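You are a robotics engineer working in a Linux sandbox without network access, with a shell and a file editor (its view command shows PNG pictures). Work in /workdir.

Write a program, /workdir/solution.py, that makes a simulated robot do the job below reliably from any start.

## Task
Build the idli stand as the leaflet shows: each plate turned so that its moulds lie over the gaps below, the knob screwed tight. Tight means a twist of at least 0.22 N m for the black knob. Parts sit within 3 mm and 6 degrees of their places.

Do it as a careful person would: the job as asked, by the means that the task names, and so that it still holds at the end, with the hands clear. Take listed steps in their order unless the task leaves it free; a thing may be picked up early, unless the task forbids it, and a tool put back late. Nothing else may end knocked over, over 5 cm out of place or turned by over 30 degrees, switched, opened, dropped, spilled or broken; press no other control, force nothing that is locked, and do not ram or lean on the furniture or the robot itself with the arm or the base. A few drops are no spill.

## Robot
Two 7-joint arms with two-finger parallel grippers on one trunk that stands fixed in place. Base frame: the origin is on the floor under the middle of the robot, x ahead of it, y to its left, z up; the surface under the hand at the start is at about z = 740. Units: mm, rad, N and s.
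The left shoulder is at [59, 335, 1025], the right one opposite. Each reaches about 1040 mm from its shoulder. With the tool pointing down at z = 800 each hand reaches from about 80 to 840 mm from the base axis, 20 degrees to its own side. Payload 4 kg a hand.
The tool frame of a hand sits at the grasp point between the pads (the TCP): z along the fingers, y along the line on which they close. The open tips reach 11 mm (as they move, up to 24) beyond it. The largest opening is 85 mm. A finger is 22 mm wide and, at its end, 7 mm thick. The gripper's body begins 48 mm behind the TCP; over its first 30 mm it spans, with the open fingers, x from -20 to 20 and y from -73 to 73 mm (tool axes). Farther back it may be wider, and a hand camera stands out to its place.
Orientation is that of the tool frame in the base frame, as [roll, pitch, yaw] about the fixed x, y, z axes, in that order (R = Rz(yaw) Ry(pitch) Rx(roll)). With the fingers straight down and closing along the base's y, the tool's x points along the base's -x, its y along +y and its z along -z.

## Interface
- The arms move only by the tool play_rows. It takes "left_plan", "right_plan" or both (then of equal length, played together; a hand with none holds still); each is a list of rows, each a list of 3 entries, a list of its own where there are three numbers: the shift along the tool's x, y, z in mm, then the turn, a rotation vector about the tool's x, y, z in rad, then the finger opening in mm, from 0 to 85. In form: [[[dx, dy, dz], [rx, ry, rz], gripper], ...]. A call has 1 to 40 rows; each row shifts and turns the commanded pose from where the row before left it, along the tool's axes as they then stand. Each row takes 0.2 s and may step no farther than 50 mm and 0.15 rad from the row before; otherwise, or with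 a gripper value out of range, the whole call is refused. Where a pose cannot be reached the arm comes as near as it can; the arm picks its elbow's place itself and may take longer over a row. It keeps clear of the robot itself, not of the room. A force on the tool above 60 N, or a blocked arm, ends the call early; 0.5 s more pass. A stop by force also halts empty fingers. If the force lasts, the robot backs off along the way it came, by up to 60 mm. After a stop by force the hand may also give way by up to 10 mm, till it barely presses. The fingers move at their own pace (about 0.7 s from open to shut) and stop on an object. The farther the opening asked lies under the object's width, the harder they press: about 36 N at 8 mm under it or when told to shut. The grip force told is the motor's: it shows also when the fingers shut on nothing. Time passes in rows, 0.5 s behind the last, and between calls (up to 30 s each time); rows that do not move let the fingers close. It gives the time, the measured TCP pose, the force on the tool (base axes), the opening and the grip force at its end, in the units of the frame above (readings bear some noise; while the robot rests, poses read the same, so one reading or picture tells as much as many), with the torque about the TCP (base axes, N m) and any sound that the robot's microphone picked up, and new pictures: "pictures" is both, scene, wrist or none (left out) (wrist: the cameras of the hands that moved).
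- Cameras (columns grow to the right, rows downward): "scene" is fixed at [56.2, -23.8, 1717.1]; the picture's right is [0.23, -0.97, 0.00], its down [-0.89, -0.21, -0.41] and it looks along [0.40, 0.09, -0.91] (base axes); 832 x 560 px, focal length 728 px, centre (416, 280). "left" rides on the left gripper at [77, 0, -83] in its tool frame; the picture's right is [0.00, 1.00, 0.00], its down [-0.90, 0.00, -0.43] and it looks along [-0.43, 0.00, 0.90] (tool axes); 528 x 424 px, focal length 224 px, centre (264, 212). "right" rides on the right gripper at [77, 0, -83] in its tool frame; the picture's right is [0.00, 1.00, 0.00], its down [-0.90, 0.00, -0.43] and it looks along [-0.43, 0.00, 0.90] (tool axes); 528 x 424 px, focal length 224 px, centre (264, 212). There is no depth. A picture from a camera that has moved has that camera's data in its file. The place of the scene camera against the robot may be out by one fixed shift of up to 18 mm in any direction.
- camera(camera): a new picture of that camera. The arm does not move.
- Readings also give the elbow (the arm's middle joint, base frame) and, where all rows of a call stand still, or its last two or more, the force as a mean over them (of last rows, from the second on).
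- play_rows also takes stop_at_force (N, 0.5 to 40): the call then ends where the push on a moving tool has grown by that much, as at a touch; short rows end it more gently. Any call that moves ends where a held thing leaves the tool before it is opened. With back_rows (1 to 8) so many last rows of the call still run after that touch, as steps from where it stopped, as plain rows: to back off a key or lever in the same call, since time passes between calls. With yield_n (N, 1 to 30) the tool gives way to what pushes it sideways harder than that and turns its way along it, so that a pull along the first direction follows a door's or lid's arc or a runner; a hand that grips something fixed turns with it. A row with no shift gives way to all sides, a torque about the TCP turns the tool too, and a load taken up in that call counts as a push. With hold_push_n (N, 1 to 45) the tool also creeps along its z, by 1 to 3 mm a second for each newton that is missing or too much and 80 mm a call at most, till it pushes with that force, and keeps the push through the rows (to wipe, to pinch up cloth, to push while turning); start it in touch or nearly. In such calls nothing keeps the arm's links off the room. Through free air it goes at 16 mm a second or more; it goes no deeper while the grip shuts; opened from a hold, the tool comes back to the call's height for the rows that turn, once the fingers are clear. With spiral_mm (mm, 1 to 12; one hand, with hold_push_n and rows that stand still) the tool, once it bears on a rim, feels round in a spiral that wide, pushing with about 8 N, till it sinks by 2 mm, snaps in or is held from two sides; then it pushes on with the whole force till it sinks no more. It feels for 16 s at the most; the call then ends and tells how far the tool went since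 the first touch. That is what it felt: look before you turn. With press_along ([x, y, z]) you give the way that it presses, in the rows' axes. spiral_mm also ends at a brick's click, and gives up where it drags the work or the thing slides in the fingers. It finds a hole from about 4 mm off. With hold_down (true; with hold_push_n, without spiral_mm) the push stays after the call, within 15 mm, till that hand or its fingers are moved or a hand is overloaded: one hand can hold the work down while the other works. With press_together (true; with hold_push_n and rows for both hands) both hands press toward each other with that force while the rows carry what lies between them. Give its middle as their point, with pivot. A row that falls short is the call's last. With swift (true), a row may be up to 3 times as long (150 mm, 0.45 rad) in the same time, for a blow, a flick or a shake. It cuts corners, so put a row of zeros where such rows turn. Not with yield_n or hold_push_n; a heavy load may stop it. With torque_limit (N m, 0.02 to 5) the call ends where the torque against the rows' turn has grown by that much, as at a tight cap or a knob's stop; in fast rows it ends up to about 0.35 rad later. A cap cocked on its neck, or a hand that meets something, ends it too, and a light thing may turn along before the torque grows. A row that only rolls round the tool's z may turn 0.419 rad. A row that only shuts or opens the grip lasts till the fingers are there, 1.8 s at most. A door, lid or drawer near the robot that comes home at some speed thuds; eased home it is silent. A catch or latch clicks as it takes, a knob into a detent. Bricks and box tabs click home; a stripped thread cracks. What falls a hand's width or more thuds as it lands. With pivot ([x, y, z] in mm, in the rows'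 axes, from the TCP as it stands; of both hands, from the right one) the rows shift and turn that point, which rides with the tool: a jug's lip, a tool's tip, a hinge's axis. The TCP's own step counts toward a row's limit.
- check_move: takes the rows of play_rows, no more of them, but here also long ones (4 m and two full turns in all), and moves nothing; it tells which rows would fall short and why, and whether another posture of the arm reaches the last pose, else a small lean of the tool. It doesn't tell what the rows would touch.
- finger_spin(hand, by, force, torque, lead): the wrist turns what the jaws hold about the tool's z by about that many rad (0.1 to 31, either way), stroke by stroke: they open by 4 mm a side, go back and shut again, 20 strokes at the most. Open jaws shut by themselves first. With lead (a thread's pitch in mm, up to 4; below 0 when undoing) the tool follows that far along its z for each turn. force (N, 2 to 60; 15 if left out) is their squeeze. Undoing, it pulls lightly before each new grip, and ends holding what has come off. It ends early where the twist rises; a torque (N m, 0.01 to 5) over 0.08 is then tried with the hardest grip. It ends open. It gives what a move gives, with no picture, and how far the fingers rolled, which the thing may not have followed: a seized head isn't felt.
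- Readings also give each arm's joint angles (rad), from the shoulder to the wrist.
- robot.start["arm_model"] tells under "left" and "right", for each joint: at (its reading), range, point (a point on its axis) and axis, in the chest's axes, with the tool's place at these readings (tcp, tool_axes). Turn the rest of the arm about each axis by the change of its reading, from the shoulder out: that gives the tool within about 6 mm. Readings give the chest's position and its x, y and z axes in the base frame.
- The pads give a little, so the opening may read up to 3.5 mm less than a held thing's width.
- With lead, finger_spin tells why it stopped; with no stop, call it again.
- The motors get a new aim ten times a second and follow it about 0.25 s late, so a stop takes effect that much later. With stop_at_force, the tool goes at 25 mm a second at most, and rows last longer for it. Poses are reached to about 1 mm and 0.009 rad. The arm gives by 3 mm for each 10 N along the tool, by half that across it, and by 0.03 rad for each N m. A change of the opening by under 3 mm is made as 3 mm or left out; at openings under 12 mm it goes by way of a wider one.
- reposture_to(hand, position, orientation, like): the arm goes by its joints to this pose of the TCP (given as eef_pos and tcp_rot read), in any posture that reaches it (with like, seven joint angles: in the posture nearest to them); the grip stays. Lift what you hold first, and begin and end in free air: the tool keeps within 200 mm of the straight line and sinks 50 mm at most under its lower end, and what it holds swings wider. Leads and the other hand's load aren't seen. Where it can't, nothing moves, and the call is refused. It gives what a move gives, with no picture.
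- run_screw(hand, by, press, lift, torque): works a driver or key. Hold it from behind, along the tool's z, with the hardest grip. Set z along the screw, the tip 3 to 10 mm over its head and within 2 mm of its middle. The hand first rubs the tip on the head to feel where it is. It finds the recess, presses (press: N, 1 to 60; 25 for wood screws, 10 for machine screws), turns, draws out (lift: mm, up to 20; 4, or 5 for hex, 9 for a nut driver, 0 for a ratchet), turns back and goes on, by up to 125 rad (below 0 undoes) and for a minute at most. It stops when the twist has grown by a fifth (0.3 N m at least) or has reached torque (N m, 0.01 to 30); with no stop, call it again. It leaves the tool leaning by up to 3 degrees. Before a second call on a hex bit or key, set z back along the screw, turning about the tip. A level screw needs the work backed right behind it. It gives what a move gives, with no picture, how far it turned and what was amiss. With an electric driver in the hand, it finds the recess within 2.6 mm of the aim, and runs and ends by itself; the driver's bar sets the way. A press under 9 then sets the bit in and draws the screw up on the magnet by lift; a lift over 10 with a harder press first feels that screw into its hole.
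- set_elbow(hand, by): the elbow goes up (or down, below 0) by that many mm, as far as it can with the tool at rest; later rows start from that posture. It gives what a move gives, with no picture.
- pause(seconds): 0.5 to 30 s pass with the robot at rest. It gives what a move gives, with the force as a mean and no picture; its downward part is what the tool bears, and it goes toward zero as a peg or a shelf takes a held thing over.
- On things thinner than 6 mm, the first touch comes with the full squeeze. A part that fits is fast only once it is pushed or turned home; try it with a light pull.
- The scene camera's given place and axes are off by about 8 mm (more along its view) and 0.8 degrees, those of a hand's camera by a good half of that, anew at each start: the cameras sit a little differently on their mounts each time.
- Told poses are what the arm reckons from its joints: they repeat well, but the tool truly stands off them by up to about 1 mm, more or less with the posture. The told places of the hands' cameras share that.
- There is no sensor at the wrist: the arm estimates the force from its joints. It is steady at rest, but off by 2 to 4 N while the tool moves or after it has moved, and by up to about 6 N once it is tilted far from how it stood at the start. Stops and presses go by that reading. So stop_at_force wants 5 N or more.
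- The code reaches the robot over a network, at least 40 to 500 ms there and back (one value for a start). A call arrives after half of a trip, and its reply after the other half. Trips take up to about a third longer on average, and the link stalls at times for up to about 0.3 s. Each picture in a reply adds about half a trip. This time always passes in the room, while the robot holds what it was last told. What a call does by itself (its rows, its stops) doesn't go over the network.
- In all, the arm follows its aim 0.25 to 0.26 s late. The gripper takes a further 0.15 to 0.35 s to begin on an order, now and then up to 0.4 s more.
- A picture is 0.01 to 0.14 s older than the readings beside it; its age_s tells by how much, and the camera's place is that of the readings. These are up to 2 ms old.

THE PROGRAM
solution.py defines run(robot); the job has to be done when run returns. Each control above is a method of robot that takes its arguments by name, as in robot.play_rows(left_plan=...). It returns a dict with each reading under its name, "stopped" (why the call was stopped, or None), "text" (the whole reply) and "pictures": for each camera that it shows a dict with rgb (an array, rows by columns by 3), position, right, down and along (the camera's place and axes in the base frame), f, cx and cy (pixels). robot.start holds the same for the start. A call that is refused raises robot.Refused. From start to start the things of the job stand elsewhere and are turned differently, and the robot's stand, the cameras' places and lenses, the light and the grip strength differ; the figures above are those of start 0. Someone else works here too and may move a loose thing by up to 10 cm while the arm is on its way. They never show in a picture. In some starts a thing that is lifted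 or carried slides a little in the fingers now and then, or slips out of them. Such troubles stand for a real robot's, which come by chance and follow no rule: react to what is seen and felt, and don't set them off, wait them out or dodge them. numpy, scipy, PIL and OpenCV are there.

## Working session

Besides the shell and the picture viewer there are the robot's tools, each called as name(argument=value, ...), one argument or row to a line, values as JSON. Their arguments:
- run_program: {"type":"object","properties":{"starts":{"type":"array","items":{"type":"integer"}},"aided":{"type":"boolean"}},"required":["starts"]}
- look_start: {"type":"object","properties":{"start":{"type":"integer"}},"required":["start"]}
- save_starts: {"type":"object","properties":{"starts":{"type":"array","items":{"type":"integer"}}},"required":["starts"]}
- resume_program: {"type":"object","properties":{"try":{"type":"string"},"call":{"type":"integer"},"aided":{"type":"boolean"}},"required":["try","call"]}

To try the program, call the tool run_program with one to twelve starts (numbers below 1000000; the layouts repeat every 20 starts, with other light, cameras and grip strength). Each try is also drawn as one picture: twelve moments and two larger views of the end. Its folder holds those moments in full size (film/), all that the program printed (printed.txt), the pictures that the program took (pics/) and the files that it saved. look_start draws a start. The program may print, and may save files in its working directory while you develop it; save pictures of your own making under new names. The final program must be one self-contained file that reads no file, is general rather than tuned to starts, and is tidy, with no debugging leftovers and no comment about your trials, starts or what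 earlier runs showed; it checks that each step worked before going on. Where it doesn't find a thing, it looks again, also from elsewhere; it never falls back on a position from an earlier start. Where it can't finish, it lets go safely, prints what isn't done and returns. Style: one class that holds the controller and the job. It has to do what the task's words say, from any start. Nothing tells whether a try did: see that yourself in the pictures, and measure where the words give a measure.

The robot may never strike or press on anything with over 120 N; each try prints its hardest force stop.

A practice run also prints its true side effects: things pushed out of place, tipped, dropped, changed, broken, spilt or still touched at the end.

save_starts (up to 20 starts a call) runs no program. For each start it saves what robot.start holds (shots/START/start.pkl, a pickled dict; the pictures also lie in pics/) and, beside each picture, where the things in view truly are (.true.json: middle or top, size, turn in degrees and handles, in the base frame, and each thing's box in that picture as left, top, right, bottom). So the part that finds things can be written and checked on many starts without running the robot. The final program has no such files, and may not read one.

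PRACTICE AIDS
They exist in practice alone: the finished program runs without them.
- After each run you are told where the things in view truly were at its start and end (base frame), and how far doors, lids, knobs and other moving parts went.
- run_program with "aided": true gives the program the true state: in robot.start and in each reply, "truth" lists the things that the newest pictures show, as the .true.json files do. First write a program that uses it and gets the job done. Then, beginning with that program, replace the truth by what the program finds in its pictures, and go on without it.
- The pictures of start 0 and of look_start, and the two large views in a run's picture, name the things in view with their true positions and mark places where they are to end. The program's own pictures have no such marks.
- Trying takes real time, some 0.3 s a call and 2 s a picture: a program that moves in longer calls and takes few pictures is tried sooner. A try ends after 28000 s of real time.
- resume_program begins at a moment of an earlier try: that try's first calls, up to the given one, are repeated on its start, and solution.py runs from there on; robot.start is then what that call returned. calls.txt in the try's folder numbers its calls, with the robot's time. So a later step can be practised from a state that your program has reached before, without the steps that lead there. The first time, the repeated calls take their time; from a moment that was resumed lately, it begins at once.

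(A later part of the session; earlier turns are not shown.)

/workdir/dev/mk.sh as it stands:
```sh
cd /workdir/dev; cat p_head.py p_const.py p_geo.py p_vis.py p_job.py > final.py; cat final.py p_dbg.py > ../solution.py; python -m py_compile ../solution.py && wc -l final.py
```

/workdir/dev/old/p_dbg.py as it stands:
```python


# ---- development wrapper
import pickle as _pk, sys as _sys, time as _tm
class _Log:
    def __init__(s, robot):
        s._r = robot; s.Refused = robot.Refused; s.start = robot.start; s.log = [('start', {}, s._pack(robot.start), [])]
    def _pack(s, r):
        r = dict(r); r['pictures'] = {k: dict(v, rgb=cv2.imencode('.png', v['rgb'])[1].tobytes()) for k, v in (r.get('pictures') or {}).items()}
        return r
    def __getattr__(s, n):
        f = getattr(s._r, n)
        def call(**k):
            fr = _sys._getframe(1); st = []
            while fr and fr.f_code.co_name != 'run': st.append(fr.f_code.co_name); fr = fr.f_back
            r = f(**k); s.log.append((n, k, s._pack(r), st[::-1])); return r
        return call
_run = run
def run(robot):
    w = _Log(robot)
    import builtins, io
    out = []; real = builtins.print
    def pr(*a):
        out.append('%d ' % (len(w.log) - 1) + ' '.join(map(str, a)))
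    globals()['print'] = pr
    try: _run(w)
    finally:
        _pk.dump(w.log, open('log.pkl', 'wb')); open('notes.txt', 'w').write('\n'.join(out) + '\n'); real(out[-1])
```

```bash
cd /workdir/dev; sh mk.sh; cat final.py | sed -n 1,420p
```

```text
1276 final.py
"""Build the idli stand: four times a spacer sleeve and a plate, then the washer and the knob.

Lengths are in mm, angles in rad.  A hand pose is [x, y, z, yaw, lean]: the TCP, the turn about the
vertical, and how far the hand leans over to its camera's side.  Parts that go far down the rod are
held with a leaning hand, so that the rod passes beside the palm and nothing has to be let fall.
"""
from contextlib import suppress
from types import SimpleNamespace

import cv2
import numpy as np
from scipy import ndimage
from scipy.optimize import least_squares
from scipy.spatial.transform import Rotation

HANDS = ("left", "right")
SIDE = {"left": 1.0, "right": -1.0}

STEPS = ("sleeve", "plate") * 4 + ("washer", "knob")
ROD = 167.0  # the rod's tip over the table
STACK = 143.0  # the uppermost plate's rim over the table
PLATE_TURN = np.radians(46)  # from plate to plate; tightening the knob drags each back by a degree or two
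THREAD = 6.0  # the turns, and the mm, that the knob runs from where its thread bites to its seat
TIGHT = 0.22  # the least twist of the knob, in N m
FIRM = 0.45  # the twist that is aimed at
READINGS = 6  # twist readings are noisy: so many are averaged
KNOB_STEP = np.pi / 28  # the knob's turn from one twist reading to the next
STROKES = ((0.0, np.pi), (-0.3, np.pi / 2), (-0.5, np.pi / 2))  # the hand's lean and turn at the knob
TRIES = 8
SURVEYS = 25

TRAVEL = 232.0  # the TCP's height over the table on the way from place to place
OPEN_BY = 16.0
PARKED = np.array([360.0, 480.0, 1080.0, 1.2, 0.0])  # this and the yaws below: for the left hand
LEANS = (0.0, 0.35, 0.5, 0.61)
RIGHTING_LEANS = (0.7, -0.87)  # a quarter turn from either is a lean that keeps the hand off the table
GRASP_YAWS = np.arange(-1.0, 2.7, 0.26)
PLACE_YAWS = np.array([0.0, 0.6, 1.2, 1.8])
SURVEY_SPOTS = (((370, 170, 0), (560, 170, 0)), ((470, 320, 0.6), (320, 60, 0), (600, 60, 0)))  # x, y, yaw
CALIBRATION_VIEWS = ((0.7, 0.0, 190), (0.6, -0.15, 110), (1.3, 0.45, 110), (2.0, 0.5, 130), (2.7, 0.05, 100),
                     (1.6, 0.25, 180))  # yaw, lean, height
NEAR_VIEWS = ((0.2, 0.0, 110), (1.7, 0.0, 110))
PECKS = 18  # places tried round the rod, in a spiral, where a part does not slide on

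# ---------------------------------------------------------------------------------- hand and arm

PAD_HALF = 11.0
EASY_POSTURE = np.array([-0.14, 0.52, -0.75, 1.39, 0.35, 1.37, 2.53])


def wrap(angle, period=2 * np.pi):
    return (angle + period / 2) % period - period / 2


def heading(angle):
    return np.stack([np.cos(angle), np.sin(angle), np.zeros_like(angle)], -1)


def tool_axes(yaw, lean):
    """The tool's axes, as columns, for one or many poses."""
    yaw, lean = np.broadcast_arrays(np.asarray(yaw, float), np.asarray(lean, float))
    ahead, up = heading(yaw), np.array([0.0, 0.0, 1.0])
    cos, sin = np.cos(lean)[..., None], np.sin(lean)[..., None]
    return np.stack([-ahead * cos - up * sin, heading(yaw + np.pi / 2), ahead * sin - up * cos], -1)


def tip_reach(opening):
    """How far the fingertips stand beyond the TCP; they swing on links 57 mm long."""
    return np.sqrt(57.0 ** 2 - (opening / 2 - 5.5) ** 2) - 32.5


def pose_for(point, in_hand, yaw, lean):
    """The pose that puts the tool's point in_hand on a point of the room."""
    return np.r_[point - tool_axes(yaw, lean) @ in_hand, yaw, lean]


def raised(pose, by):
    return pose + np.array([0, 0, by, 0, 0])


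def hand_boxes(opening):
    """Boxes round the hand, as lowest and highest corner in the tool frame."""
    tip, inner = tip_reach(opening), opening / 2
    boxes = [[(-20, -45, -104), (20, 45, -48)], [(-38, -40, -140), (38, 40, -104)],
             [(-48, -48, -330), (48, 48, -140)], [(40, -46, -200), (82, 46, -135)],
             [(-55, -20, -120), (-27, 20, -82)], [(60, -16, -118), (99, 16, -79)]]
    for half, outer, back, front in ((PAD_HALF, inner + 13, tip - 40, tip),
                                     (19, inner + 26, tip - 52, tip - 36), (19, 72, -83, tip - 52)):
        boxes += [[(-half, inner, back), (half, outer, front)], [(-half, -outer, back), (half, -inner, front)]]
    return np.array(boxes, float)


def clearance(pose, opening, points):
    """The least distance from the hand to any of the points, up to 30."""
    local = (points - pose[:3]) @ tool_axes(pose[3], pose[4])
    local = local[(np.abs(local - [22, 0, -150]) < [107, 102, 210]).all(1), None]
    boxes = hand_boxes(opening)
    outside = np.maximum(np.maximum(boxes[:, 0] - local, local - boxes[:, 1]), 0)
    return np.sqrt((outside ** 2).sum(-1).min(initial=900))


def ring(centre, radius, count):
    return np.asarray(centre, float) + radius * heading(np.arange(count) * 2 * np.pi / count)


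def column(xy, radius, bottom, top):
    """Points all over the side of an upright cylinder."""
    count = int(np.clip(radius, 8, 64))
    return np.vstack([ring([xy[0], xy[1], z], radius, count) for z in np.arange(top, bottom - 1e-6, -8.0)])


def arm_chain(model, angles):
    """For rows of joint angles: the TCP, the tool's axes, and each joint's place and axis."""
    turn, shift = np.tile(np.eye(3), (len(angles), 1, 1)), np.zeros((len(angles), 3))
    places, axes = [], []
    for point, axis, change in zip(model.point, model.axis, (angles - model.at).T):
        places.append(turn @ point + shift)
        axes.append(turn @ axis)
        cross = np.cross(np.eye(3), axis)
        turn = turn @ (np.eye(3) + np.sin(change)[:, None, None] * cross
                       + (1 - np.cos(change))[:, None, None] * (cross @ cross))
        shift = places[-1] - turn @ point
    return turn @ model.tcp + shift, turn @ model.tool, np.stack(places, 1), np.stack(axes, 1)


def arm_follow(model, angles, paths, other_arm):
    """Follow many paths of poses as the arm would, with the least joint motion.

    Returns the last joint angles and each path's strain: 0 is easy, 1 or more is not to be tried.
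    """
    angles = np.tile(angles, (len(paths), 1))
    strain = np.zeros(len(paths))
    for start, end in zip(paths.swapaxes(0, 1)[:-1], paths.swapaxes(0, 1)[1:]):
        steps = int(np.abs((end - start) / [30, 30, 30, 0.12, 0.08]).max()) + 1
        for share in np.linspace(0, 1, steps + 1)[1:]:
            pose = start + share * (end - start)
            goal = tool_axes(pose[:, 3], pose[:, 4])
            for _ in range(3):
                tcp, tool, places, axes = arm_chain(model, angles)
                miss = np.c_[(pose[:, :3] - tcp) / 300, np.cross(tool, goal, axis=1).sum(2) / 2]
                jac = np.concatenate([np.cross(axes, tcp[:, None] - places) / 300, axes], 2)
                gram = jac.swapaxes(1, 2) @ jac
                angles = angles + (jac @ np.linalg.solve(gram + 1e-4 * np.eye(6), miss[..., None]))[..., 0]
            room = np.minimum(angles - model.range[:, 0], model.range[:, 1] - angles).min(1)
            agility = np.sqrt(np.abs(np.linalg.eigvalsh(gram)[:, 0]))
            apart = np.linalg.norm(arm_points(tcp, places)[:, :, None] - other_arm, axis=-1).min((1, 2))
            strain = np.max([strain, (0.45 - room) / 0.38, (0.3 - agility) / 0.26, (240 - apart) / 90,
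                             (1200 - places[:, 3, 2]) / 180, np.linalg.norm(miss, axis=1) / 0.02], axis=0)
    return angles, strain


def arm_points(tcp, places):
    """Points along the arm from the shoulder to the TCP."""
    joints = np.stack([places[:, 1], places[:, 3], places[:, 5], tcp], 1)
    return np.concatenate([joints[:, :-1] * (1 - s) + joints[:, 1:] * s for s in (0.25, 0.5, 0.75, 1)], 1)

# ----------------------------------------------------------------------------------------- parts

LIGHT, TINT = 0, 1
LOWER, FACE, UPPER, FLANK = -1, 0, 1, 2


def arc(radius, height, channel, sign, count, side=FACE, centre=(0, 0, 0), lobe=0.0):
    """A level circle on a part, as rows: point, outward way, channel, sign of the outward slope, side."""
    angles = np.arange(count) * 2 * np.pi / count
    points = centre + heading(angles) * (radius + lobe * np.cos(8 * angles))[:, None] + [0, 0, height]
    return np.c_[points, heading(angles), np.tile([channel, sign, side], (count, 1))]


def drum(radius, bottom, top, channel, sign, count, lobe=0.0):
    """The rows that make up a cylinder's silhouette, from whichever side it is seen."""
    flanks = [arc(radius, height, channel, sign, 32, FLANK) for height in np.arange(bottom + 3, top - 2, 2.0)]
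    return np.vstack([arc(radius, top, channel, sign, count, UPPER, lobe=lobe),
                      arc(radius, bottom, channel, sign, count, LOWER, lobe=lobe), *flanks])


def plate_outline():
    quarters = np.arange(4) * np.pi / 2
    moulds = [arc(28.2, 14.3, LIGHT, 0, 40, centre=45.8 * heading(turn)) for turn in quarters]
    holes = [arc(2.0, 14.3, LIGHT, 0, 8, centre=radius * heading(turn + np.pi / 4 + aside))
             for turn in quarters for radius, aside in ((59.8, 0), (68.8, -0.11), (68.8, 0.11))]
    return np.vstack([arc(79.5, 17.5, TINT, -1, 120), *moulds, *holes])


# top: the level of the face seen from above; period: the turn that leaves it alike; width: where it is
# gripped; tips: the fingertips' height in that grip; under: the level that it rests on when on the rod;
# falls: the ways it may lie after a fall, as its tilt and its underside's height; match: how well its
# outline must fit a picture to tell it from other things.
PARTS = {
    "foot": SimpleNamespace(radius=60, height=12, top=5, period=0, falls=(), match=0.67,
                            outline=arc(60, 5, TINT, -1, 120)),
    "plate": SimpleNamespace(radius=80, height=24.6, top=17, period=np.pi / 2, width=22, tips=14, under=12.4,
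                             falls=((0.08, 4), (0.18, 9), (0.3, 15), (0.43, 22), (0.57, 32), (0.72, 42), (0.88, 53)),
                             match=0.75, outline=plate_outline()),
    "sleeve": SimpleNamespace(radius=9, height=22, top=22, period=0, width=18, tips=4, under=0,
                              falls=((np.pi / 2, 9),), match=0.7,
                              outline=np.vstack([arc(4.7, 22, LIGHT, 1, 48), drum(9, 0, 22, LIGHT, 0, 32),
                                                 drum(9, 0, 22, TINT, -1, 32)])),
    "washer": SimpleNamespace(radius=13, height=5, top=4, period=0, width=26, tips=-1.5, under=0, falls=(), match=0.7,
                              outline=np.vstack([arc(5.2, 5, TINT, 1, 24), drum(13, 0, 5, TINT, -1, 48)])),
    "knob": SimpleNamespace(radius=17, height=31, top=28, period=np.pi / 4, width=34, tips=12, under=0,
                            falls=((1.17, 8), (1.6, 16), (np.pi, 31)), match=0.8,
                            outline=drum(16.2, 17, 30, LIGHT, 1, 64, lobe=0.8)),
}
# What shows besides where a part has toppled: the knob's stem below the head, and the gleam along a sleeve.
WHEN_TOPPLED = {"knob": drum(9, 0, 17, LIGHT, 1, 24)[24:],
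                "sleeve": np.vstack([arc(5, height, LIGHT, -1, 32, FLANK) for height in np.arange(3, 20, 1.0)])}
NEAR_MATCH = {"sleeve": 0.47, "washer": 0.5, "knob": 0.59}  # the match for a small part, however it lies, from near

# ---------------------------------------------------------------------------------------- vision

FINGER_ROW = 248
MAP_STEP = 1.5
MAP = np.stack(np.meshgrid(np.arange(130, 900, MAP_STEP), np.arange(-600, 600, MAP_STEP), indexing="ij"), -1)
RESTING = (5, 5, 0, 0.2, 0, 0)  # how far a place may give in a fit: x, y, z, yaw, along and across its tilt
LEVEL = (5, 5, 2, 0.2, 0, 0)
LYING = (5, 5, 0, 0, 0, 0.2)
LOOSE = (5, 5, 5, 0.2, 0.1, 0.1)


def make_view(picture):
    """A picture with its camera and with the slopes of its brightness and of its tint."""
    rgb = picture["rgb"].astype(np.float32)
    light = cv2.GaussianBlur(rgb @ np.float32([0.5, 0.35, 0.15]), (0, 0), 0.7) / 3.0
    tint = cv2.GaussianBlur(rgb @ np.float32([0.7, -1.0, 0.3]), (0, 0), 1.2)
    return SimpleNamespace(rgb=rgb, slopes=np.dstack([*np.gradient(light)[::-1], *np.gradient(tint)[::-1]]),
                           position=np.array(picture["position"], float), f=picture["f"],
                           axes=np.column_stack([picture["right"], picture["down"], picture["along"]]),
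                           centre=np.array([picture["cx"], picture["cy"]]) - 0.5)


def remounted(view, mount):
    """The view with its camera shifted and turned by the mount's error."""
    return SimpleNamespace(**{**vars(view), "position": view.position + view.axes @ mount[:3],
                              "axes": view.axes @ Rotation.from_rotvec(mount[3:]).as_matrix()})


def project(view, points):
    local = (points - view.position) @ view.axes
    return view.centre + view.f * local[..., :2] / np.maximum(local[..., 2:], 1.0)


def sample(image, pixels):
    if not pixels.size:
        return np.zeros(pixels.shape[:2] + image.shape[2:])
    return cv2.remap(image, pixels.astype(np.float32), None, cv2.INTER_CUBIC)


def placed(points, place):
    """Points of a part in the room.  Its place is [x, y, z of its underside, yaw, tilt about x, about y]."""
    turn = Rotation.from_rotvec([place[4], place[5], 0]) * Rotation.from_rotvec([0, 0, place[3]])
    return points @ turn.as_matrix().T + place[:3]


def place_from(origin, turn):
    """The place of a part whose axes are the columns of a matrix."""
    about = np.cross([0, 0, 1], turn[:, 2])
    tilt = about * np.arccos(min(turn[2, 2], 1)) / max(np.linalg.norm(about), 1e-9)
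    upright = Rotation.from_rotvec(-tilt).as_matrix() @ turn
    return np.r_[origin, np.arctan2(upright[1, 0], upright[0, 0]), tilt[:2]]


def axis_of(place):
    return placed([0, 0, 1], place) - place[:3]


def askew(place):
    return np.linalg.norm(place[4:]) > 0.05


def toppled(place):
    return np.linalg.norm(place[4:]) > 1


def outline_in(view, kind, place):
    """The rows of a part's outline that a view should show, and their outward ways in the picture."""
    rows = PARTS[kind].outline
    if kind in WHEN_TOPPLED and toppled(place):
        rows = np.vstack([rows, WHEN_TOPPLED[kind]])
    points, side = placed(rows[:, :3], place), rows[:, 8]
    outward, axis = placed(rows[:, 3:6], place) - place[:3], axis_of(place)
    sight, pixels = points - view.position, project(view, points)
    along = np.where(side[:, None] == FLANK, axis, np.cross(axis, outward))
    ways = (project(view, points + 0.1 * along) - pixels)[:, ::-1] * [-1, 1]
    ways *= np.sign((ways * (project(view, points + outward) - pixels)).sum(1, keepdims=True))
    facing = (outward * sight).sum(1) / np.linalg.norm(np.cross(sight, axis), axis=1)
    inside = (np.abs(pixels - view.centre) < view.centre - 3).all(1)
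    ring_shown = np.where(side == FACE, 1, side * facing) * (sight @ axis) < 0
    shown = np.where(side == FLANK, np.abs(facing) < 0.1, ring_shown)
    shown &= inside & (inside.mean() > 0.25)
    return rows[shown], ways[shown] / np.maximum(np.linalg.norm(ways[shown], axis=1, keepdims=True), 1e-9)


def edge_slopes(view, rows, ways, pixels):
    """The slope across the outline, and the whole slope, at several pixels for each of its rows."""
    slopes = sample(view.slopes, pixels)
    slopes = np.where(rows[:, 6:7] == LIGHT, slopes[..., :2], slopes[..., 2:])
    across = (slopes * ways).sum(-1)
    return np.where(rows[:, 7] == 0, np.abs(across), across * rows[:, 7]), np.linalg.norm(slopes, axis=-1)


def outline_match(view, kind, place, shifts=np.zeros((1, 3))):
    """How well the picture's edges follow the outline, up to 1, for each shift of the place."""
    rows, ways = outline_in(view, kind, place)
    if not len(rows):
        return np.zeros(len(shifts))
    across, whole = edge_slopes(view, rows, ways, project(view, placed(rows[:, :3], place) + shifts[:, None]))
    agreed = across * np.abs(across) / (whole ** 2 + 1)
    return np.where(rows[:, 7] == 0, 1.5 * agreed - 0.5 * whole ** 2 / (whole ** 2 + 1), agreed).mean(1)


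def nearest_edges(view, kind, place, reach):
    """For the outline's points: the strongest edge across it within so many pixels."""
    rows, ways = outline_in(view, kind, place)
    steps = np.linspace(-reach, reach, 41)
    pixels = project(view, placed(rows[:, :3], place)) + steps[:, None, None] * ways
    across, whole = edge_slopes(view, rows, ways, pixels)
    best = across.argmax(0), np.arange(len(rows))
    good = (best[0] % 40 > 0) & (across[best] > np.maximum(0.7, 0.8 * whole[best]))
    return rows[good, :3], ways[good], pixels[best][good]


def edge_misses(view, edges, place):
    points, ways, pixels = edges
    return ((project(view, placed(points, place)) - pixels) * ways).sum(1)


def refine(views, kind, place, slack):
    """Fit a place to the edges near its outline, as far as the slack lets it give."""
    start, moves = place, np.diag(slack)[np.asarray(slack) > 0]
    way = np.arctan2(place[5], place[4])
    moves[:, 4:] = moves[:, 4:] @ heading(way + np.array([0, np.pi / 2]))[:, :2]
    step = np.zeros(len(moves))
    for pixels in (2.5, 2.0, 1.5):
        edges = [nearest_edges(view, kind, place, pixels) for view in views]
        step = least_squares(lambda x: np.concatenate([0.4 * x] + [edge_misses(view, found, start + x @ moves)
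                                                                   for view, found in zip(views, edges)]),
                             step, loss="soft_l1", f_scale=0.3).x
        place = start + step @ moves
    return place


def grid(reach, step):
    steps = np.linspace(-reach, reach, 2 * int(min(reach / step, 40)) + 1)
    return np.stack(np.meshgrid(steps, steps, 0), -1).reshape(-1, 3)


def locate(view, kind, guess, reach, slack=RESTING, sure=0.4):
    """Look for a part's outline within reach of a guessed place.  Gives its place, or None."""
    part, place = PARTS[kind], np.array(guess, float)
    for span in (reach, 3.0):
        shifts = grid(span, 0.75)
        place[:3] += shifts[outline_match(view, kind, place, shifts).argmax()]
        if part.period:
            turned = place + np.outer(np.linspace(-0.5, 0.5, 61) * part.period, np.eye(6)[3])
            place = max(turned, key=lambda option: outline_match(view, kind, option)[0])
    if outline_match(view, kind, place)[0] <= 0:
        return None
    place = refine([view], kind, place, slack)
    return place if outline_match(view, kind, place)[0] >= sure else None


def drop_of(view, kind, place):
    """How far under a place the view shows the part, or None if it does not show it."""
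    drops = np.arange(-8, 12, 0.5)
    match = outline_match(view, kind, place, np.outer(drops, [0, 0, -1]))
    return drops[match.argmax()] if match.max() > 0.22 else None


def on_level(view, point, level):
    """Where the view's ray through a point crosses a height."""
    return view.position + (point - view.position) * (level - view.position[2]) / (point[2] - view.position[2])


def locate_fallen(view, kind, point, table):
    """The places in which a tilted part may lie, about where the view shows a point."""
    part, slack, tried = PARTS[kind], LOOSE if kind == "plate" else LYING, []
    shifts = grid(0.3 * part.radius + 4, 0.02 * part.radius + 0.7)
    for tilt, height in part.falls:
        for way in np.linspace(0, 2 * np.pi, int(6 + 24 * np.sin(tilt)), endpoint=False):
            place = np.r_[0, 0, table + height, 0, tilt * heading(way)[:2]]
            middle = placed([0, 0, 0.6 * part.height], place)
            place[:3] += on_level(view, point, middle[2]) - middle
            match = outline_match(view, kind, place, shifts)
            tried.append((-match.max(), place + np.r_[shifts[match.argmax()], 0, 0, 0]))
    places = [place for _, place in sorted(tried, key=lambda entry: entry[0])[:6]]
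    for sure in (0.2, 0.4):
        places = [locate(view, kind, place, 4, slack, sure) for place in places if place is not None]
    return places


def fit_mount(views, places):
    """The mount's error and the plate's place that explain several views of one plate, and the pixel error."""
    edges = [nearest_edges(view, "plate", near, 1.5) for view, near in zip(views, places)]
    x = np.r_[np.zeros(6), places[0][:4]]

    def misses(x):
        seen = [edge_misses(remounted(view, x[:6]), found, np.r_[x[6:], 0, 0]) for view, found in zip(views, edges)]
        return np.concatenate([*seen, x[:6] * [0.1, 0.1, 0.1, 50, 50, 50]])

    fit = least_squares(misses, x, x_scale="jac", loss="soft_l1", f_scale=0.3)
    return fit.x[:6], np.r_[fit.x[6:], 0, 0], np.median(np.abs(fit.fun))


def from_above(view, level):
    """The view laid onto the map at a height: how unlike the green table it is, its log brightness, where it holds."""
    logs = np.log(cv2.GaussianBlur(view.rgb, (0, 0), 0.6) + 8)
    green = logs @ np.float32([-0.7, 1.0, -0.3])
    foreign = (np.percentile(green[:FINGER_ROW], 65) - green) / 0.14
    pixels = project(view, np.dstack([MAP, np.full(MAP.shape[:2], level)]))
    shown = (pixels > 1).all(-1) & (pixels < [green.shape[1] - 2, FINGER_ROW]).all(-1)
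    return sample(foreign, pixels), sample(logs[..., 1], pixels), shown


def ring_mean(image, inner, outer):
    steps = np.arange(-(outer // MAP_STEP), outer // MAP_STEP + 1) * MAP_STEP
    radius = np.hypot(*np.meshgrid(steps, steps))
    kernel = ((radius >= inner) & (radius <= outer)).astype(np.float32)
    return cv2.filter2D(image.astype(np.float32), -1, kernel / kernel.sum())
```

```bash
cd /workdir/dev; sed -n 420,860p final.py
```

```text
def likeness(view, kind, table, upright):
    """A map of how much each spot looks like such a part lying on the table, up to 1."""
    part = PARTS[kind]
    foreign, light, shown = from_above(view, table + part.top)
    red, radius = foreign > 2.5, part.radius
    solid = np.clip(foreign, 0, 1) * (red == (kind == "washer"))
    around = radius + 4, radius + 11
    score = (np.minimum(ring_mean(solid, radius * 0.5, radius * 0.7), ring_mean(solid, radius * 0.72, radius * 0.93))
             - ring_mean(np.clip(2 * foreign - 0.3, 0, 1), *around))
    if kind == "sleeve" and upright:
        score = np.minimum(score + 0.2, 2.5 * (ring_mean(light, 5.5, 8) - ring_mean(light, 0, 2.5)))
    if kind == "sleeve" and not upright:
        score = np.minimum(score, 0.6 + 3 * (ring_mean(light, 0, 5) - ring_mean(light, *around)))
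    if kind == "knob":
        score = np.minimum(score, 4 * (ring_mean(light, *around) - ring_mean(light, 0, radius)))
    return score * (ring_mean(shown, *around) > 0.9)


def likely_spots(views, kind, table, known, upright):
    """Views, and points in them that look like such a part and are on no known one; the likeliest first."""
    part, level, spots = PARTS[kind], table + PARTS[kind].top, []
    for view in views:
        score = likeness(view, kind, table, upright)
        for other, place in known:
            middle = on_level(view, placed([0, 0, PARTS[other].top], place), level)
            score[np.linalg.norm(MAP - middle[:2], axis=-1) < PARTS[other].radius + 5 - 0.6 * part.radius] = 0
        while score.max() > (0.45 if upright else 0.2):
            spot = MAP.reshape(-1, 2)[score.argmax()]
            spots.append((score.max(), view, np.r_[spot, level]))
            score[np.linalg.norm(MAP - spot, axis=-1) < 1.5 * part.radius] = 0
    return [spot[1:] for spot in sorted(spots, key=lambda spot: -spot[0])]


def distinct_points(spots):
    """The spots' points, without those that only repeat a likelier one."""
    points = []
    for _, point in spots:
        if all(np.linalg.norm(point - other) > 30 for other in points):
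            points.append(point)
    return points


def add_best(found, kind, rated, least):
    """Add the best rated places to those found, but no part twice."""
    middle, apart = [0, 0, PARTS[kind].height / 2], 0.6 * PARTS[kind].radius + 12
    for rating, place in sorted(rated, key=lambda entry: -entry[0]):
        gaps = [np.linalg.norm((placed(middle, place) - placed(middle, other))[:2]) for other in found]
        if rating > least and min(gaps, default=np.inf) > apart:
            found.append(place)


def upright_parts(views, kind, table, known, most):
    """Places at which one of the views shows such a part standing on the table, each with its match."""
    seen = [(view, locate(view, kind, np.r_[point[:2], table, 0, 0, 0], 5))
            for view, point in likely_spots(views, kind, table, known, True)[:most]]
    return [(outline_match(view, kind, place)[0], place) for view, place in seen if place is not None]


def agreed_parts(views, kind, table, spots):
    """Places at which such a part may stand or lie at the spots, each with its mean match in all the views."""
    places = []
    for view, point in spots:
        places += [locate(view, kind, np.r_[point[:2], table, 0, 0, 0], 5), *locate_fallen(view, kind, point, table)]
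    return [(np.mean([outline_match(view, kind, place, grid(2, 1)).max() for view in views]), place)
            for place in places if place is not None]


def rough_mount(views, table):
    """The mount's error along a camera's view, judged by the size in which it shows the plates."""
    def match(mount):
        seen = upright_parts([remounted(view, mount) for view in views], "plate", table, [], 3)
        return max([0.7] + [rating for rating, _ in seen])

    return max(np.outer(sorted(np.arange(-28, 29, 4), key=abs), np.eye(6)[2]), key=match)


def map_table(views, table, known):
    """How far each spot is from all that is not bare table, and points on the things that are not known.

    These are taken to rise steeply from their edges, as a leaflet does.
    """
    maps = [from_above(view, table + 10) for view in views]
    bare = np.any([shown & (cv2.blur(foreign, (3, 3)) < 0.4) for foreign, _, shown in maps], axis=0)
    other = np.maximum.accumulate(bare, axis=0) & ~bare
    for place, radius in known:
        other &= np.linalg.norm(MAP - place[:2], axis=-1) > radius + 25
    inside = MAP_STEP * ndimage.distance_transform_edt(ndimage.binary_opening(other, iterations=2))
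    tops = np.dstack([MAP, table + np.minimum(45 + 2.7 * inside, 270)])
    return MAP_STEP * ndimage.distance_transform_edt(bare), tops[::8, ::8][inside[::8, ::8] > 0]


def holding_point(kind, lean):
    """Where the middle of a held part's underside lies in the tool frame."""
    part, side = PARTS[kind], np.sign(lean)
    lowest_corner = np.array([PAD_HALF * side, 0, tip_reach(part.width)])
    return lowest_corner + tool_axes(0, lean).T @ [(2.0 if kind == "washer" else 4.0) * side, 0, -part.tips]


def fitting_yaw(kind, place, yaw):
    """The yaw nearest to the given one at which the pads lie flat on the part."""
    if askew(place):
        axis = axis_of(place)
        off, allowed = wrap(np.arctan2(axis[1], axis[0]) - yaw, np.pi), 0.04 / np.hypot(axis[0], axis[1])
        return yaw + off - np.clip(off, -allowed, allowed)
    if PARTS[kind].period:
        return yaw + wrap(place[3] + PARTS[kind].period / 2 - np.pi / 8 - yaw, np.pi / 4)
    return yaw


def grasp_pose(kind, place, yaw, lean, table):
    """The pose in which a part is gripped, such that the hand has this lean once the part is upright."""
    axis = axis_of(place)
    pitch = lean + np.arctan2(-axis @ heading(yaw), axis[2])
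    pose = pose_for(place[:3], holding_point(kind, lean), yaw, pitch)
    if askew(place):
        lowest = table + 1 + tip_reach(PARTS[kind].width) * np.cos(pitch) + PAD_HALF * abs(np.sin(pitch))
        pose[2] = lowest if toppled(place) else max(pose[2], lowest)
    return pose


def toppled_grips(kind, place):
    """Ways to take a part that has toppled: a place for it, the hand's lean on that, and the lean to let go in.

    Where the two leans are alike the part ends upright; else it is laid on its side where it is easier to take.
    """
    tilt, places = np.linalg.norm(place[4:]), [place]
    if tilt > 2.5:
        # Upside down, the knob has its head where an upright one would that is sunk into the table.
        sunk = np.r_[place[:2], place[2] - PARTS[kind].height - PARTS[kind].tips + 2, 0, 0, 0]
        return [(sunk, lean, end_lean) for lean, end_lean in (RIGHTING_LEANS, RIGHTING_LEANS[::-1])]
    if kind == "sleeve":
        places.append(np.r_[placed([0, 0, PARTS[kind].height], place), 0, -place[4:]])
    return ([(either, lean, lean) for either in places for lean in RIGHTING_LEANS]
            + [(place, lean, 0.0) for lean in (tilt, -tilt)])


class IdliStand:
    """The controller and the job."""

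    def __init__(self, robot):
        self.robot = robot
        self.state = robot.start
        self.models = {hand: self.arm_model(hand) for hand in HANDS}
        self.opening = {hand: 85.0 for hand in HANDS}
        self.aim = {hand: np.zeros(5) for hand in HANDS}
        self.aim_axes, self.parked_arm = {}, {}
        for hand in HANDS:
            self.adopt_pose(hand)
        self.mount = {hand: np.zeros(6) for hand in HANDS}
        self.working = None  # the hand that is not parked
        self.table = 740.0
        self.loose, self.room, self.clutter = {}, None, None
        self.surveys = 0
        self.to_do = list(STEPS)
        self.top = None  # the place of the foot, later of the uppermost plate
        self.seat = PARTS["foot"].height  # the height over the table that the next part comes to rest on
        self.held = None
        self.knob_fell = False  # then it may lie upside down, and from afar look upright all the same

    # ------------------------------------------------------------------------------------ motion

    def arm_model(self, hand):
        told, chest = self.state["arm_model"][hand], np.array(self.state["chest position"])
        axis = np.array(told["axis"])
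        return SimpleNamespace(at=np.array(told["at"]), range=np.array(told["range"]),
                               point=np.array(told["point"]) + chest, tcp=np.array(told["tcp"]) + chest,
                               axis=axis / np.linalg.norm(axis, axis=1)[:, None], tool=np.array(told["tool_axes"]).T)

    def measured(self, hand):
        return (np.array(self.state[hand + "_eef_pos"], float),
                Rotation.from_euler("xyz", self.state[hand + "_tcp_rot"]).as_matrix())

    def point_of(self, hand, in_hand):
        tcp, axes = self.measured(hand)
        return tcp + axes @ in_hand

    def joints(self, hand):
        return np.array(self.state[hand + "_joint angles"], float)

    def adopt_pose(self, hand):
        """Take the measured pose for the commanded one."""
        tcp, axes = self.measured(hand)
        yaw = np.arctan2(-axes[0, 1], axes[1, 1])
        yaw = self.aim[hand][3] + wrap(yaw - self.aim[hand][3])
        self.aim[hand], self.aim_axes[hand] = np.r_[tcp, yaw, np.arctan2(-axes[2, 0], -axes[2, 2])], axes

    def rows_through(self, hand, poses, step):
        """The rows that lead through the poses, and the pose after each row."""
        rows, passed = [], []
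        here, axes = self.aim[hand], self.aim_axes[hand]
        for pose in poses:
            start, change = here, pose - here
            count = int(max(np.linalg.norm(change[:3]) / step, np.linalg.norm(change[3:]) / 0.125)) + 1
            for share in np.linspace(0, 1, count + 1)[1:]:
                there = start + share * change
                goal = tool_axes(there[3], there[4])
                rows.append([(axes.T @ (there - here)[:3]).tolist(),
                             Rotation.from_matrix(axes.T @ goal).as_rotvec().tolist(), float(self.opening[hand])])
                passed.append(there)
                here, axes = there, goal
        return rows, passed

    def move(self, hand, *poses, step=40.0, **options):
        """Go through the poses in straight lines.  False if the arm was stopped or fell short."""
        rows, passed = self.rows_through(hand, poses, step)
        for first in range(0, len(rows), 40):
            self.state = self.robot.play_rows(**{hand + "_plan": rows[first:first + 40]}, **options)
            self.aim[hand] = passed[first:first + 40][-1]
            self.aim_axes[hand] = tool_axes(*self.aim[hand][3:])
            if self.state["stopped"] or "out of reach" in self.state["text"]:
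                self.adopt_pose(hand)
                return False
        return True

    def shift_by(self, hand, shift, **options):
        return self.move(hand, self.aim[hand] + np.r_[shift, 0, 0], **options)

    def bring(self, hand, in_hand, point, **options):
        """Bring a point of the tool to a point nearby, and work off what the arm lags."""
        for gain in (1.0, 0.8, 0.6):
            miss = point - self.point_of(hand, in_hand)
            if np.abs(miss).max() < 0.6:
                break
            if not self.shift_by(hand, gain * miss, **options):
                return False
        self.aim[hand] = np.r_[self.measured(hand)[0], self.aim[hand][3:]]
        return True

    def above(self, pose):
        return raised(pose, max(self.table + TRAVEL - pose[2], 0))

    def rise(self, hand):
        """Go straight up till the hand, and what it holds, is above the rod."""
        short = self.table + TRAVEL - self.aim[hand][2]
        return short < 5 or self.shift_by(hand, [0, 0, short], step=25)

    def travel(self, hand, pose):
        """Go to a pose by way of the free air above the rod."""
        return self.rise(hand) and self.move(hand, self.above(pose), pose)

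    def grip(self, hand, opening):
        self.opening[hand] = float(opening)
        self.state = self.robot.play_rows(**{hand + "_plan": [[[0, 0, 0], [0, 0, 0], float(opening)]]})

    def holds(self, hand, kind):
        return -4 < self.state[hand + "_finger_gap"] - PARTS[kind].width < 4

    def park(self, hand):
        """Take the hand out of the way, and give its arm an easy posture there."""
        pose = PARKED * [1, SIDE[hand], 1, SIDE[hand], 1]
        self.rise(hand)
        self.opening[hand] = 85.0
        self.move(hand, pose)
        orientation = Rotation.from_matrix(tool_axes(*pose[3:])).as_euler("xyz")
        with suppress(self.robot.Refused):
            self.state = self.robot.reposture_to(hand=hand, position=pose[:3].tolist(),
                                                 orientation=orientation.tolist(), like=EASY_POSTURE.tolist())
            self.aim[hand] = pose
            self.adopt_pose(hand)
        tcp, _, places, _ = arm_chain(self.models[hand], self.joints(hand)[None])
        self.parked_arm[hand] = arm_points(tcp, places)[0]
        self.working = None

    def use(self, hand):
        if self.working not in (None, hand):
            self.park(self.working)
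        self.working = hand

    def strains(self, hand, paths):
        paths = np.array([[self.aim[hand], *path] for path in paths])
        return arm_follow(self.models[hand], self.joints(hand), paths, self.parked_arm[HANDS[hand == "left"]])[1]

    # ----------------------------------------------------------------------------------- looking

    def look(self, hand):
        self.state = self.robot.pause(seconds=0.5)
        return remounted(make_view(self.robot.camera(camera=hand)["pictures"][hand]), self.mount[hand])

    def views_from(self, hand, poses):
        self.use(hand)
        self.opening[hand] = 85.0
        views = []
        for pose in poses:
            self.travel(hand, pose)
            views.append(self.look(hand))
        return views

    def top_kind(self):
        return "foot" if self.to_do.count("plate") == STEPS.count("plate") else "plate"

    def see_stand(self, view):
        """Measure where the stand is, by its foot or its uppermost plate."""
        for reach in (8, 120):
            seen = locate(view, self.top_kind(), self.top, reach, LEVEL if self.top_kind() == "plate" else RESTING)
            if seen is not None:
                self.top = np.r_[seen[:2], self.top[2], seen[3:]]
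                return True
        return False

    def tour(self, hand, point, stations):
        """The poses from which a hand looks at a point, raised where other things are in the way."""
        things = self.obstacles()
        poses = [pose_for(point + [0, 0, height], [0, 0, 20], SIDE[hand] * yaw, lean) for yaw, lean, height in stations]
        return [pose if clearance(pose, 85, things) > 20 else raised(pose, 100) for pose in poses]

    def look_near(self, kind, point, known):
        """Look from near at a point of the table.  Gives the places that such a part may have there, rated."""
        tours = {hand: self.tour(hand, np.r_[point[:2], self.table], NEAR_VIEWS) for hand in HANDS}
        strain, hand = min((self.strains(hand, [tour])[0], hand) for hand, tour in tours.items())
        if strain > 1 or min(clearance(pose, 85, self.clutter) for pose in tours[hand]) < 20:
            return []
        views = self.views_from(hand, tours[hand])
        spots = [(view, spot) for view, spot in likely_spots(views, kind, self.table, known, False)
                 if np.linalg.norm(spot - point) < 35]
        return agreed_parts(views, kind, self.table, spots[:4])

    def find(self, views, kind, count, known, thorough):
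        """The places of up to so many parts of a kind on the table, apart from the known kinds and places.

        A thorough search also finds parts that have fallen over; the small ones it looks at from near.
        """
        found = [place for other, place in known if other == kind]
        first = len(found)
        if not (kind == "knob" and self.knob_fell):
            add_best(found, kind, upright_parts(views, kind, self.table, known, 30), PARTS[kind].match)
        if thorough and len(found) < first + count:
            known = known + [(kind, place) for place in found[first:]]
            spots = likely_spots(views, kind, self.table, known, False)
            if kind in NEAR_MATCH:
                for point in sorted(distinct_points(spots)[:6], key=lambda point: np.linalg.norm(point - self.top[:3])):
                    if len(found) < count:
                        add_best(found, kind, self.look_near(kind, point, known), NEAR_MATCH[kind])
            else:
                add_best(found, kind, agreed_parts(views, kind, self.table, spots[:12]), 0.33)
        return found[first:first + count]

    def read_table(self, views, thorough):
        """Find the stand, the parts that are still to go on, and the other things.  True if none is missing."""
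        if self.top_kind() == "foot":
            stands = self.find(views, "foot", 1, [], thorough)
            self.top = stands[0] if stands else self.top
        else:
            stands = any(self.see_stand(view) for view in views)
        if self.top is None:
            return False
        known = [(self.top_kind(), self.top - [0, 0, down, 0, 0, 0])
                 for down in np.arange(0, self.top[2] - self.table + 10, 34)]
        for kind in ("plate", "knob", "washer", "sleeve"):
            count = self.to_do.count(kind)
            self.loose[kind] = self.find(views, kind, count, known, thorough) if count else []
            known += [(kind, place) for place in self.loose[kind]]
        spots = [(place, PARTS[kind].radius) for kind, place in known]
        self.room, self.clutter = map_table(views, self.table, spots + [(self.top, 120)])
        return stands and all(len(places) == self.to_do.count(kind) for kind, places in self.loose.items())

    def overview(self, hand, spots):
        """Views of the table from high over the spots."""
        return self.views_from(hand, [np.array([x, SIDE[hand] * y, self.table + 310, SIDE[hand] * yaw, 0])
                                      for x, y, yaw in spots])

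    def survey(self):
        """Look over the table with both hands, and from further places if something is missing."""
        self.surveys += 1
        if self.surveys > SURVEYS:
            raise RuntimeError("too many attempts have failed")
        views = []
        for spots, thorough in zip(SURVEY_SPOTS, (False, True)):
            for hand in sorted(HANDS, key=lambda name: name != self.working):
                views += self.overview(hand, spots)
            if self.read_table(views, thorough):
                return
        if self.top is None:
            raise RuntimeError("the foot is nowhere to be seen")
        if self.to_do and not self.loose[self.to_do[0]]:
            raise RuntimeError("the next %s is nowhere to be seen" % self.to_do[0])

    def calibrate(self, hand):
        """Find how the hand's camera sits on its mount, from several views of a plate.  Gives the table's height."""
        for _ in range(3):
            if not self.loose["plate"]:
                break
            tours = [self.tour(hand, place[:3], CALIBRATION_VIEWS) for place in self.loose["plate"]]
            best = int(self.strains(hand, tours).argmin())
            self.use(hand)
            self.opening[hand] = 85.0
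            self.travel(hand, tours[best][0])
            views, places, guess = [], [], self.loose["plate"][best]
            for pose in tours[best]:
                self.move(hand, pose)
                view = self.look(hand)
                seen = locate(view, "plate", guess, 20, LOOSE)
                if seen is not None:
                    guess = np.r_[guess[:3], seen[3], 0, 0]
                    views.append(view)
                    places.append(seen)
            if len(views) >= len(CALIBRATION_VIEWS) - 1:
                mount, place, error = fit_mount(views, places)
                if error < 0.45:
                    self.mount[hand] = self.mount[hand] + mount
                    return place[2]
            self.survey()
        raise RuntimeError("the %s camera could not be calibrated" % hand)

    # ---------------------------------------------------------------------------------- planning

    def obstacles(self, but=None, finished=False):
        """Points on all that the hand must not touch, with the stand as it is or as it will be when finished."""
        part = PARTS["plate" if finished else self.top_kind()]
        height = self.table + STACK if finished else self.top[2] + part.top + 1
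        points = [self.clutter, column(self.top, 4, self.table, self.table + ROD),
                  column(self.top, part.radius, self.table, height)]
        for kind, places in self.loose.items():
            shape = column([0, 0], PARTS[kind].radius, 0, PARTS[kind].top + 3)
            points += [placed(shape, place) for place in places if place is not but]
        return np.vstack(points)

    def options(self, hand, kind, listed, goals, finished):
        """The ways in which a hand has room to take a part to one of the goals.

        A goal is a point for the part's underside, and the yaw that a plate must have there or None.
        """
        part, things = PARTS[kind], self.obstacles(listed, finished)
        grips = toppled_grips(kind, listed) if toppled(listed) else [(listed, lean, lean) for lean in LEANS]

        def room_at(pose):
            return min(clearance(raised(pose, up), part.width + OPEN_BY, things) for up in (0, 35, 80, 140, 200))

        for place, lean, end_lean in grips:
            end_rooms = {}
            for yaw in np.unique(fitting_yaw(kind, place, SIDE[hand] * GRASP_YAWS).round(6)):
                grasp = grasp_pose(kind, place, yaw, lean, self.table)
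                room = room_at(grasp) if -0.95 < grasp[4] < 0.78 else 0
                for index, (point, turned) in enumerate(goals if room > (12 if finished else 3) else []):
                    yaws = SIDE[hand] * PLACE_YAWS
                    if turned is not None:
                        yaws = np.unique((yaws + wrap(yaw + turned - place[3] - yaws, part.period)).round(3))
                    for end_yaw in yaws:
                        end = pose_for(point, holding_point(kind, lean), end_yaw, end_lean)
                        if (index, end_yaw) not in end_rooms:
```

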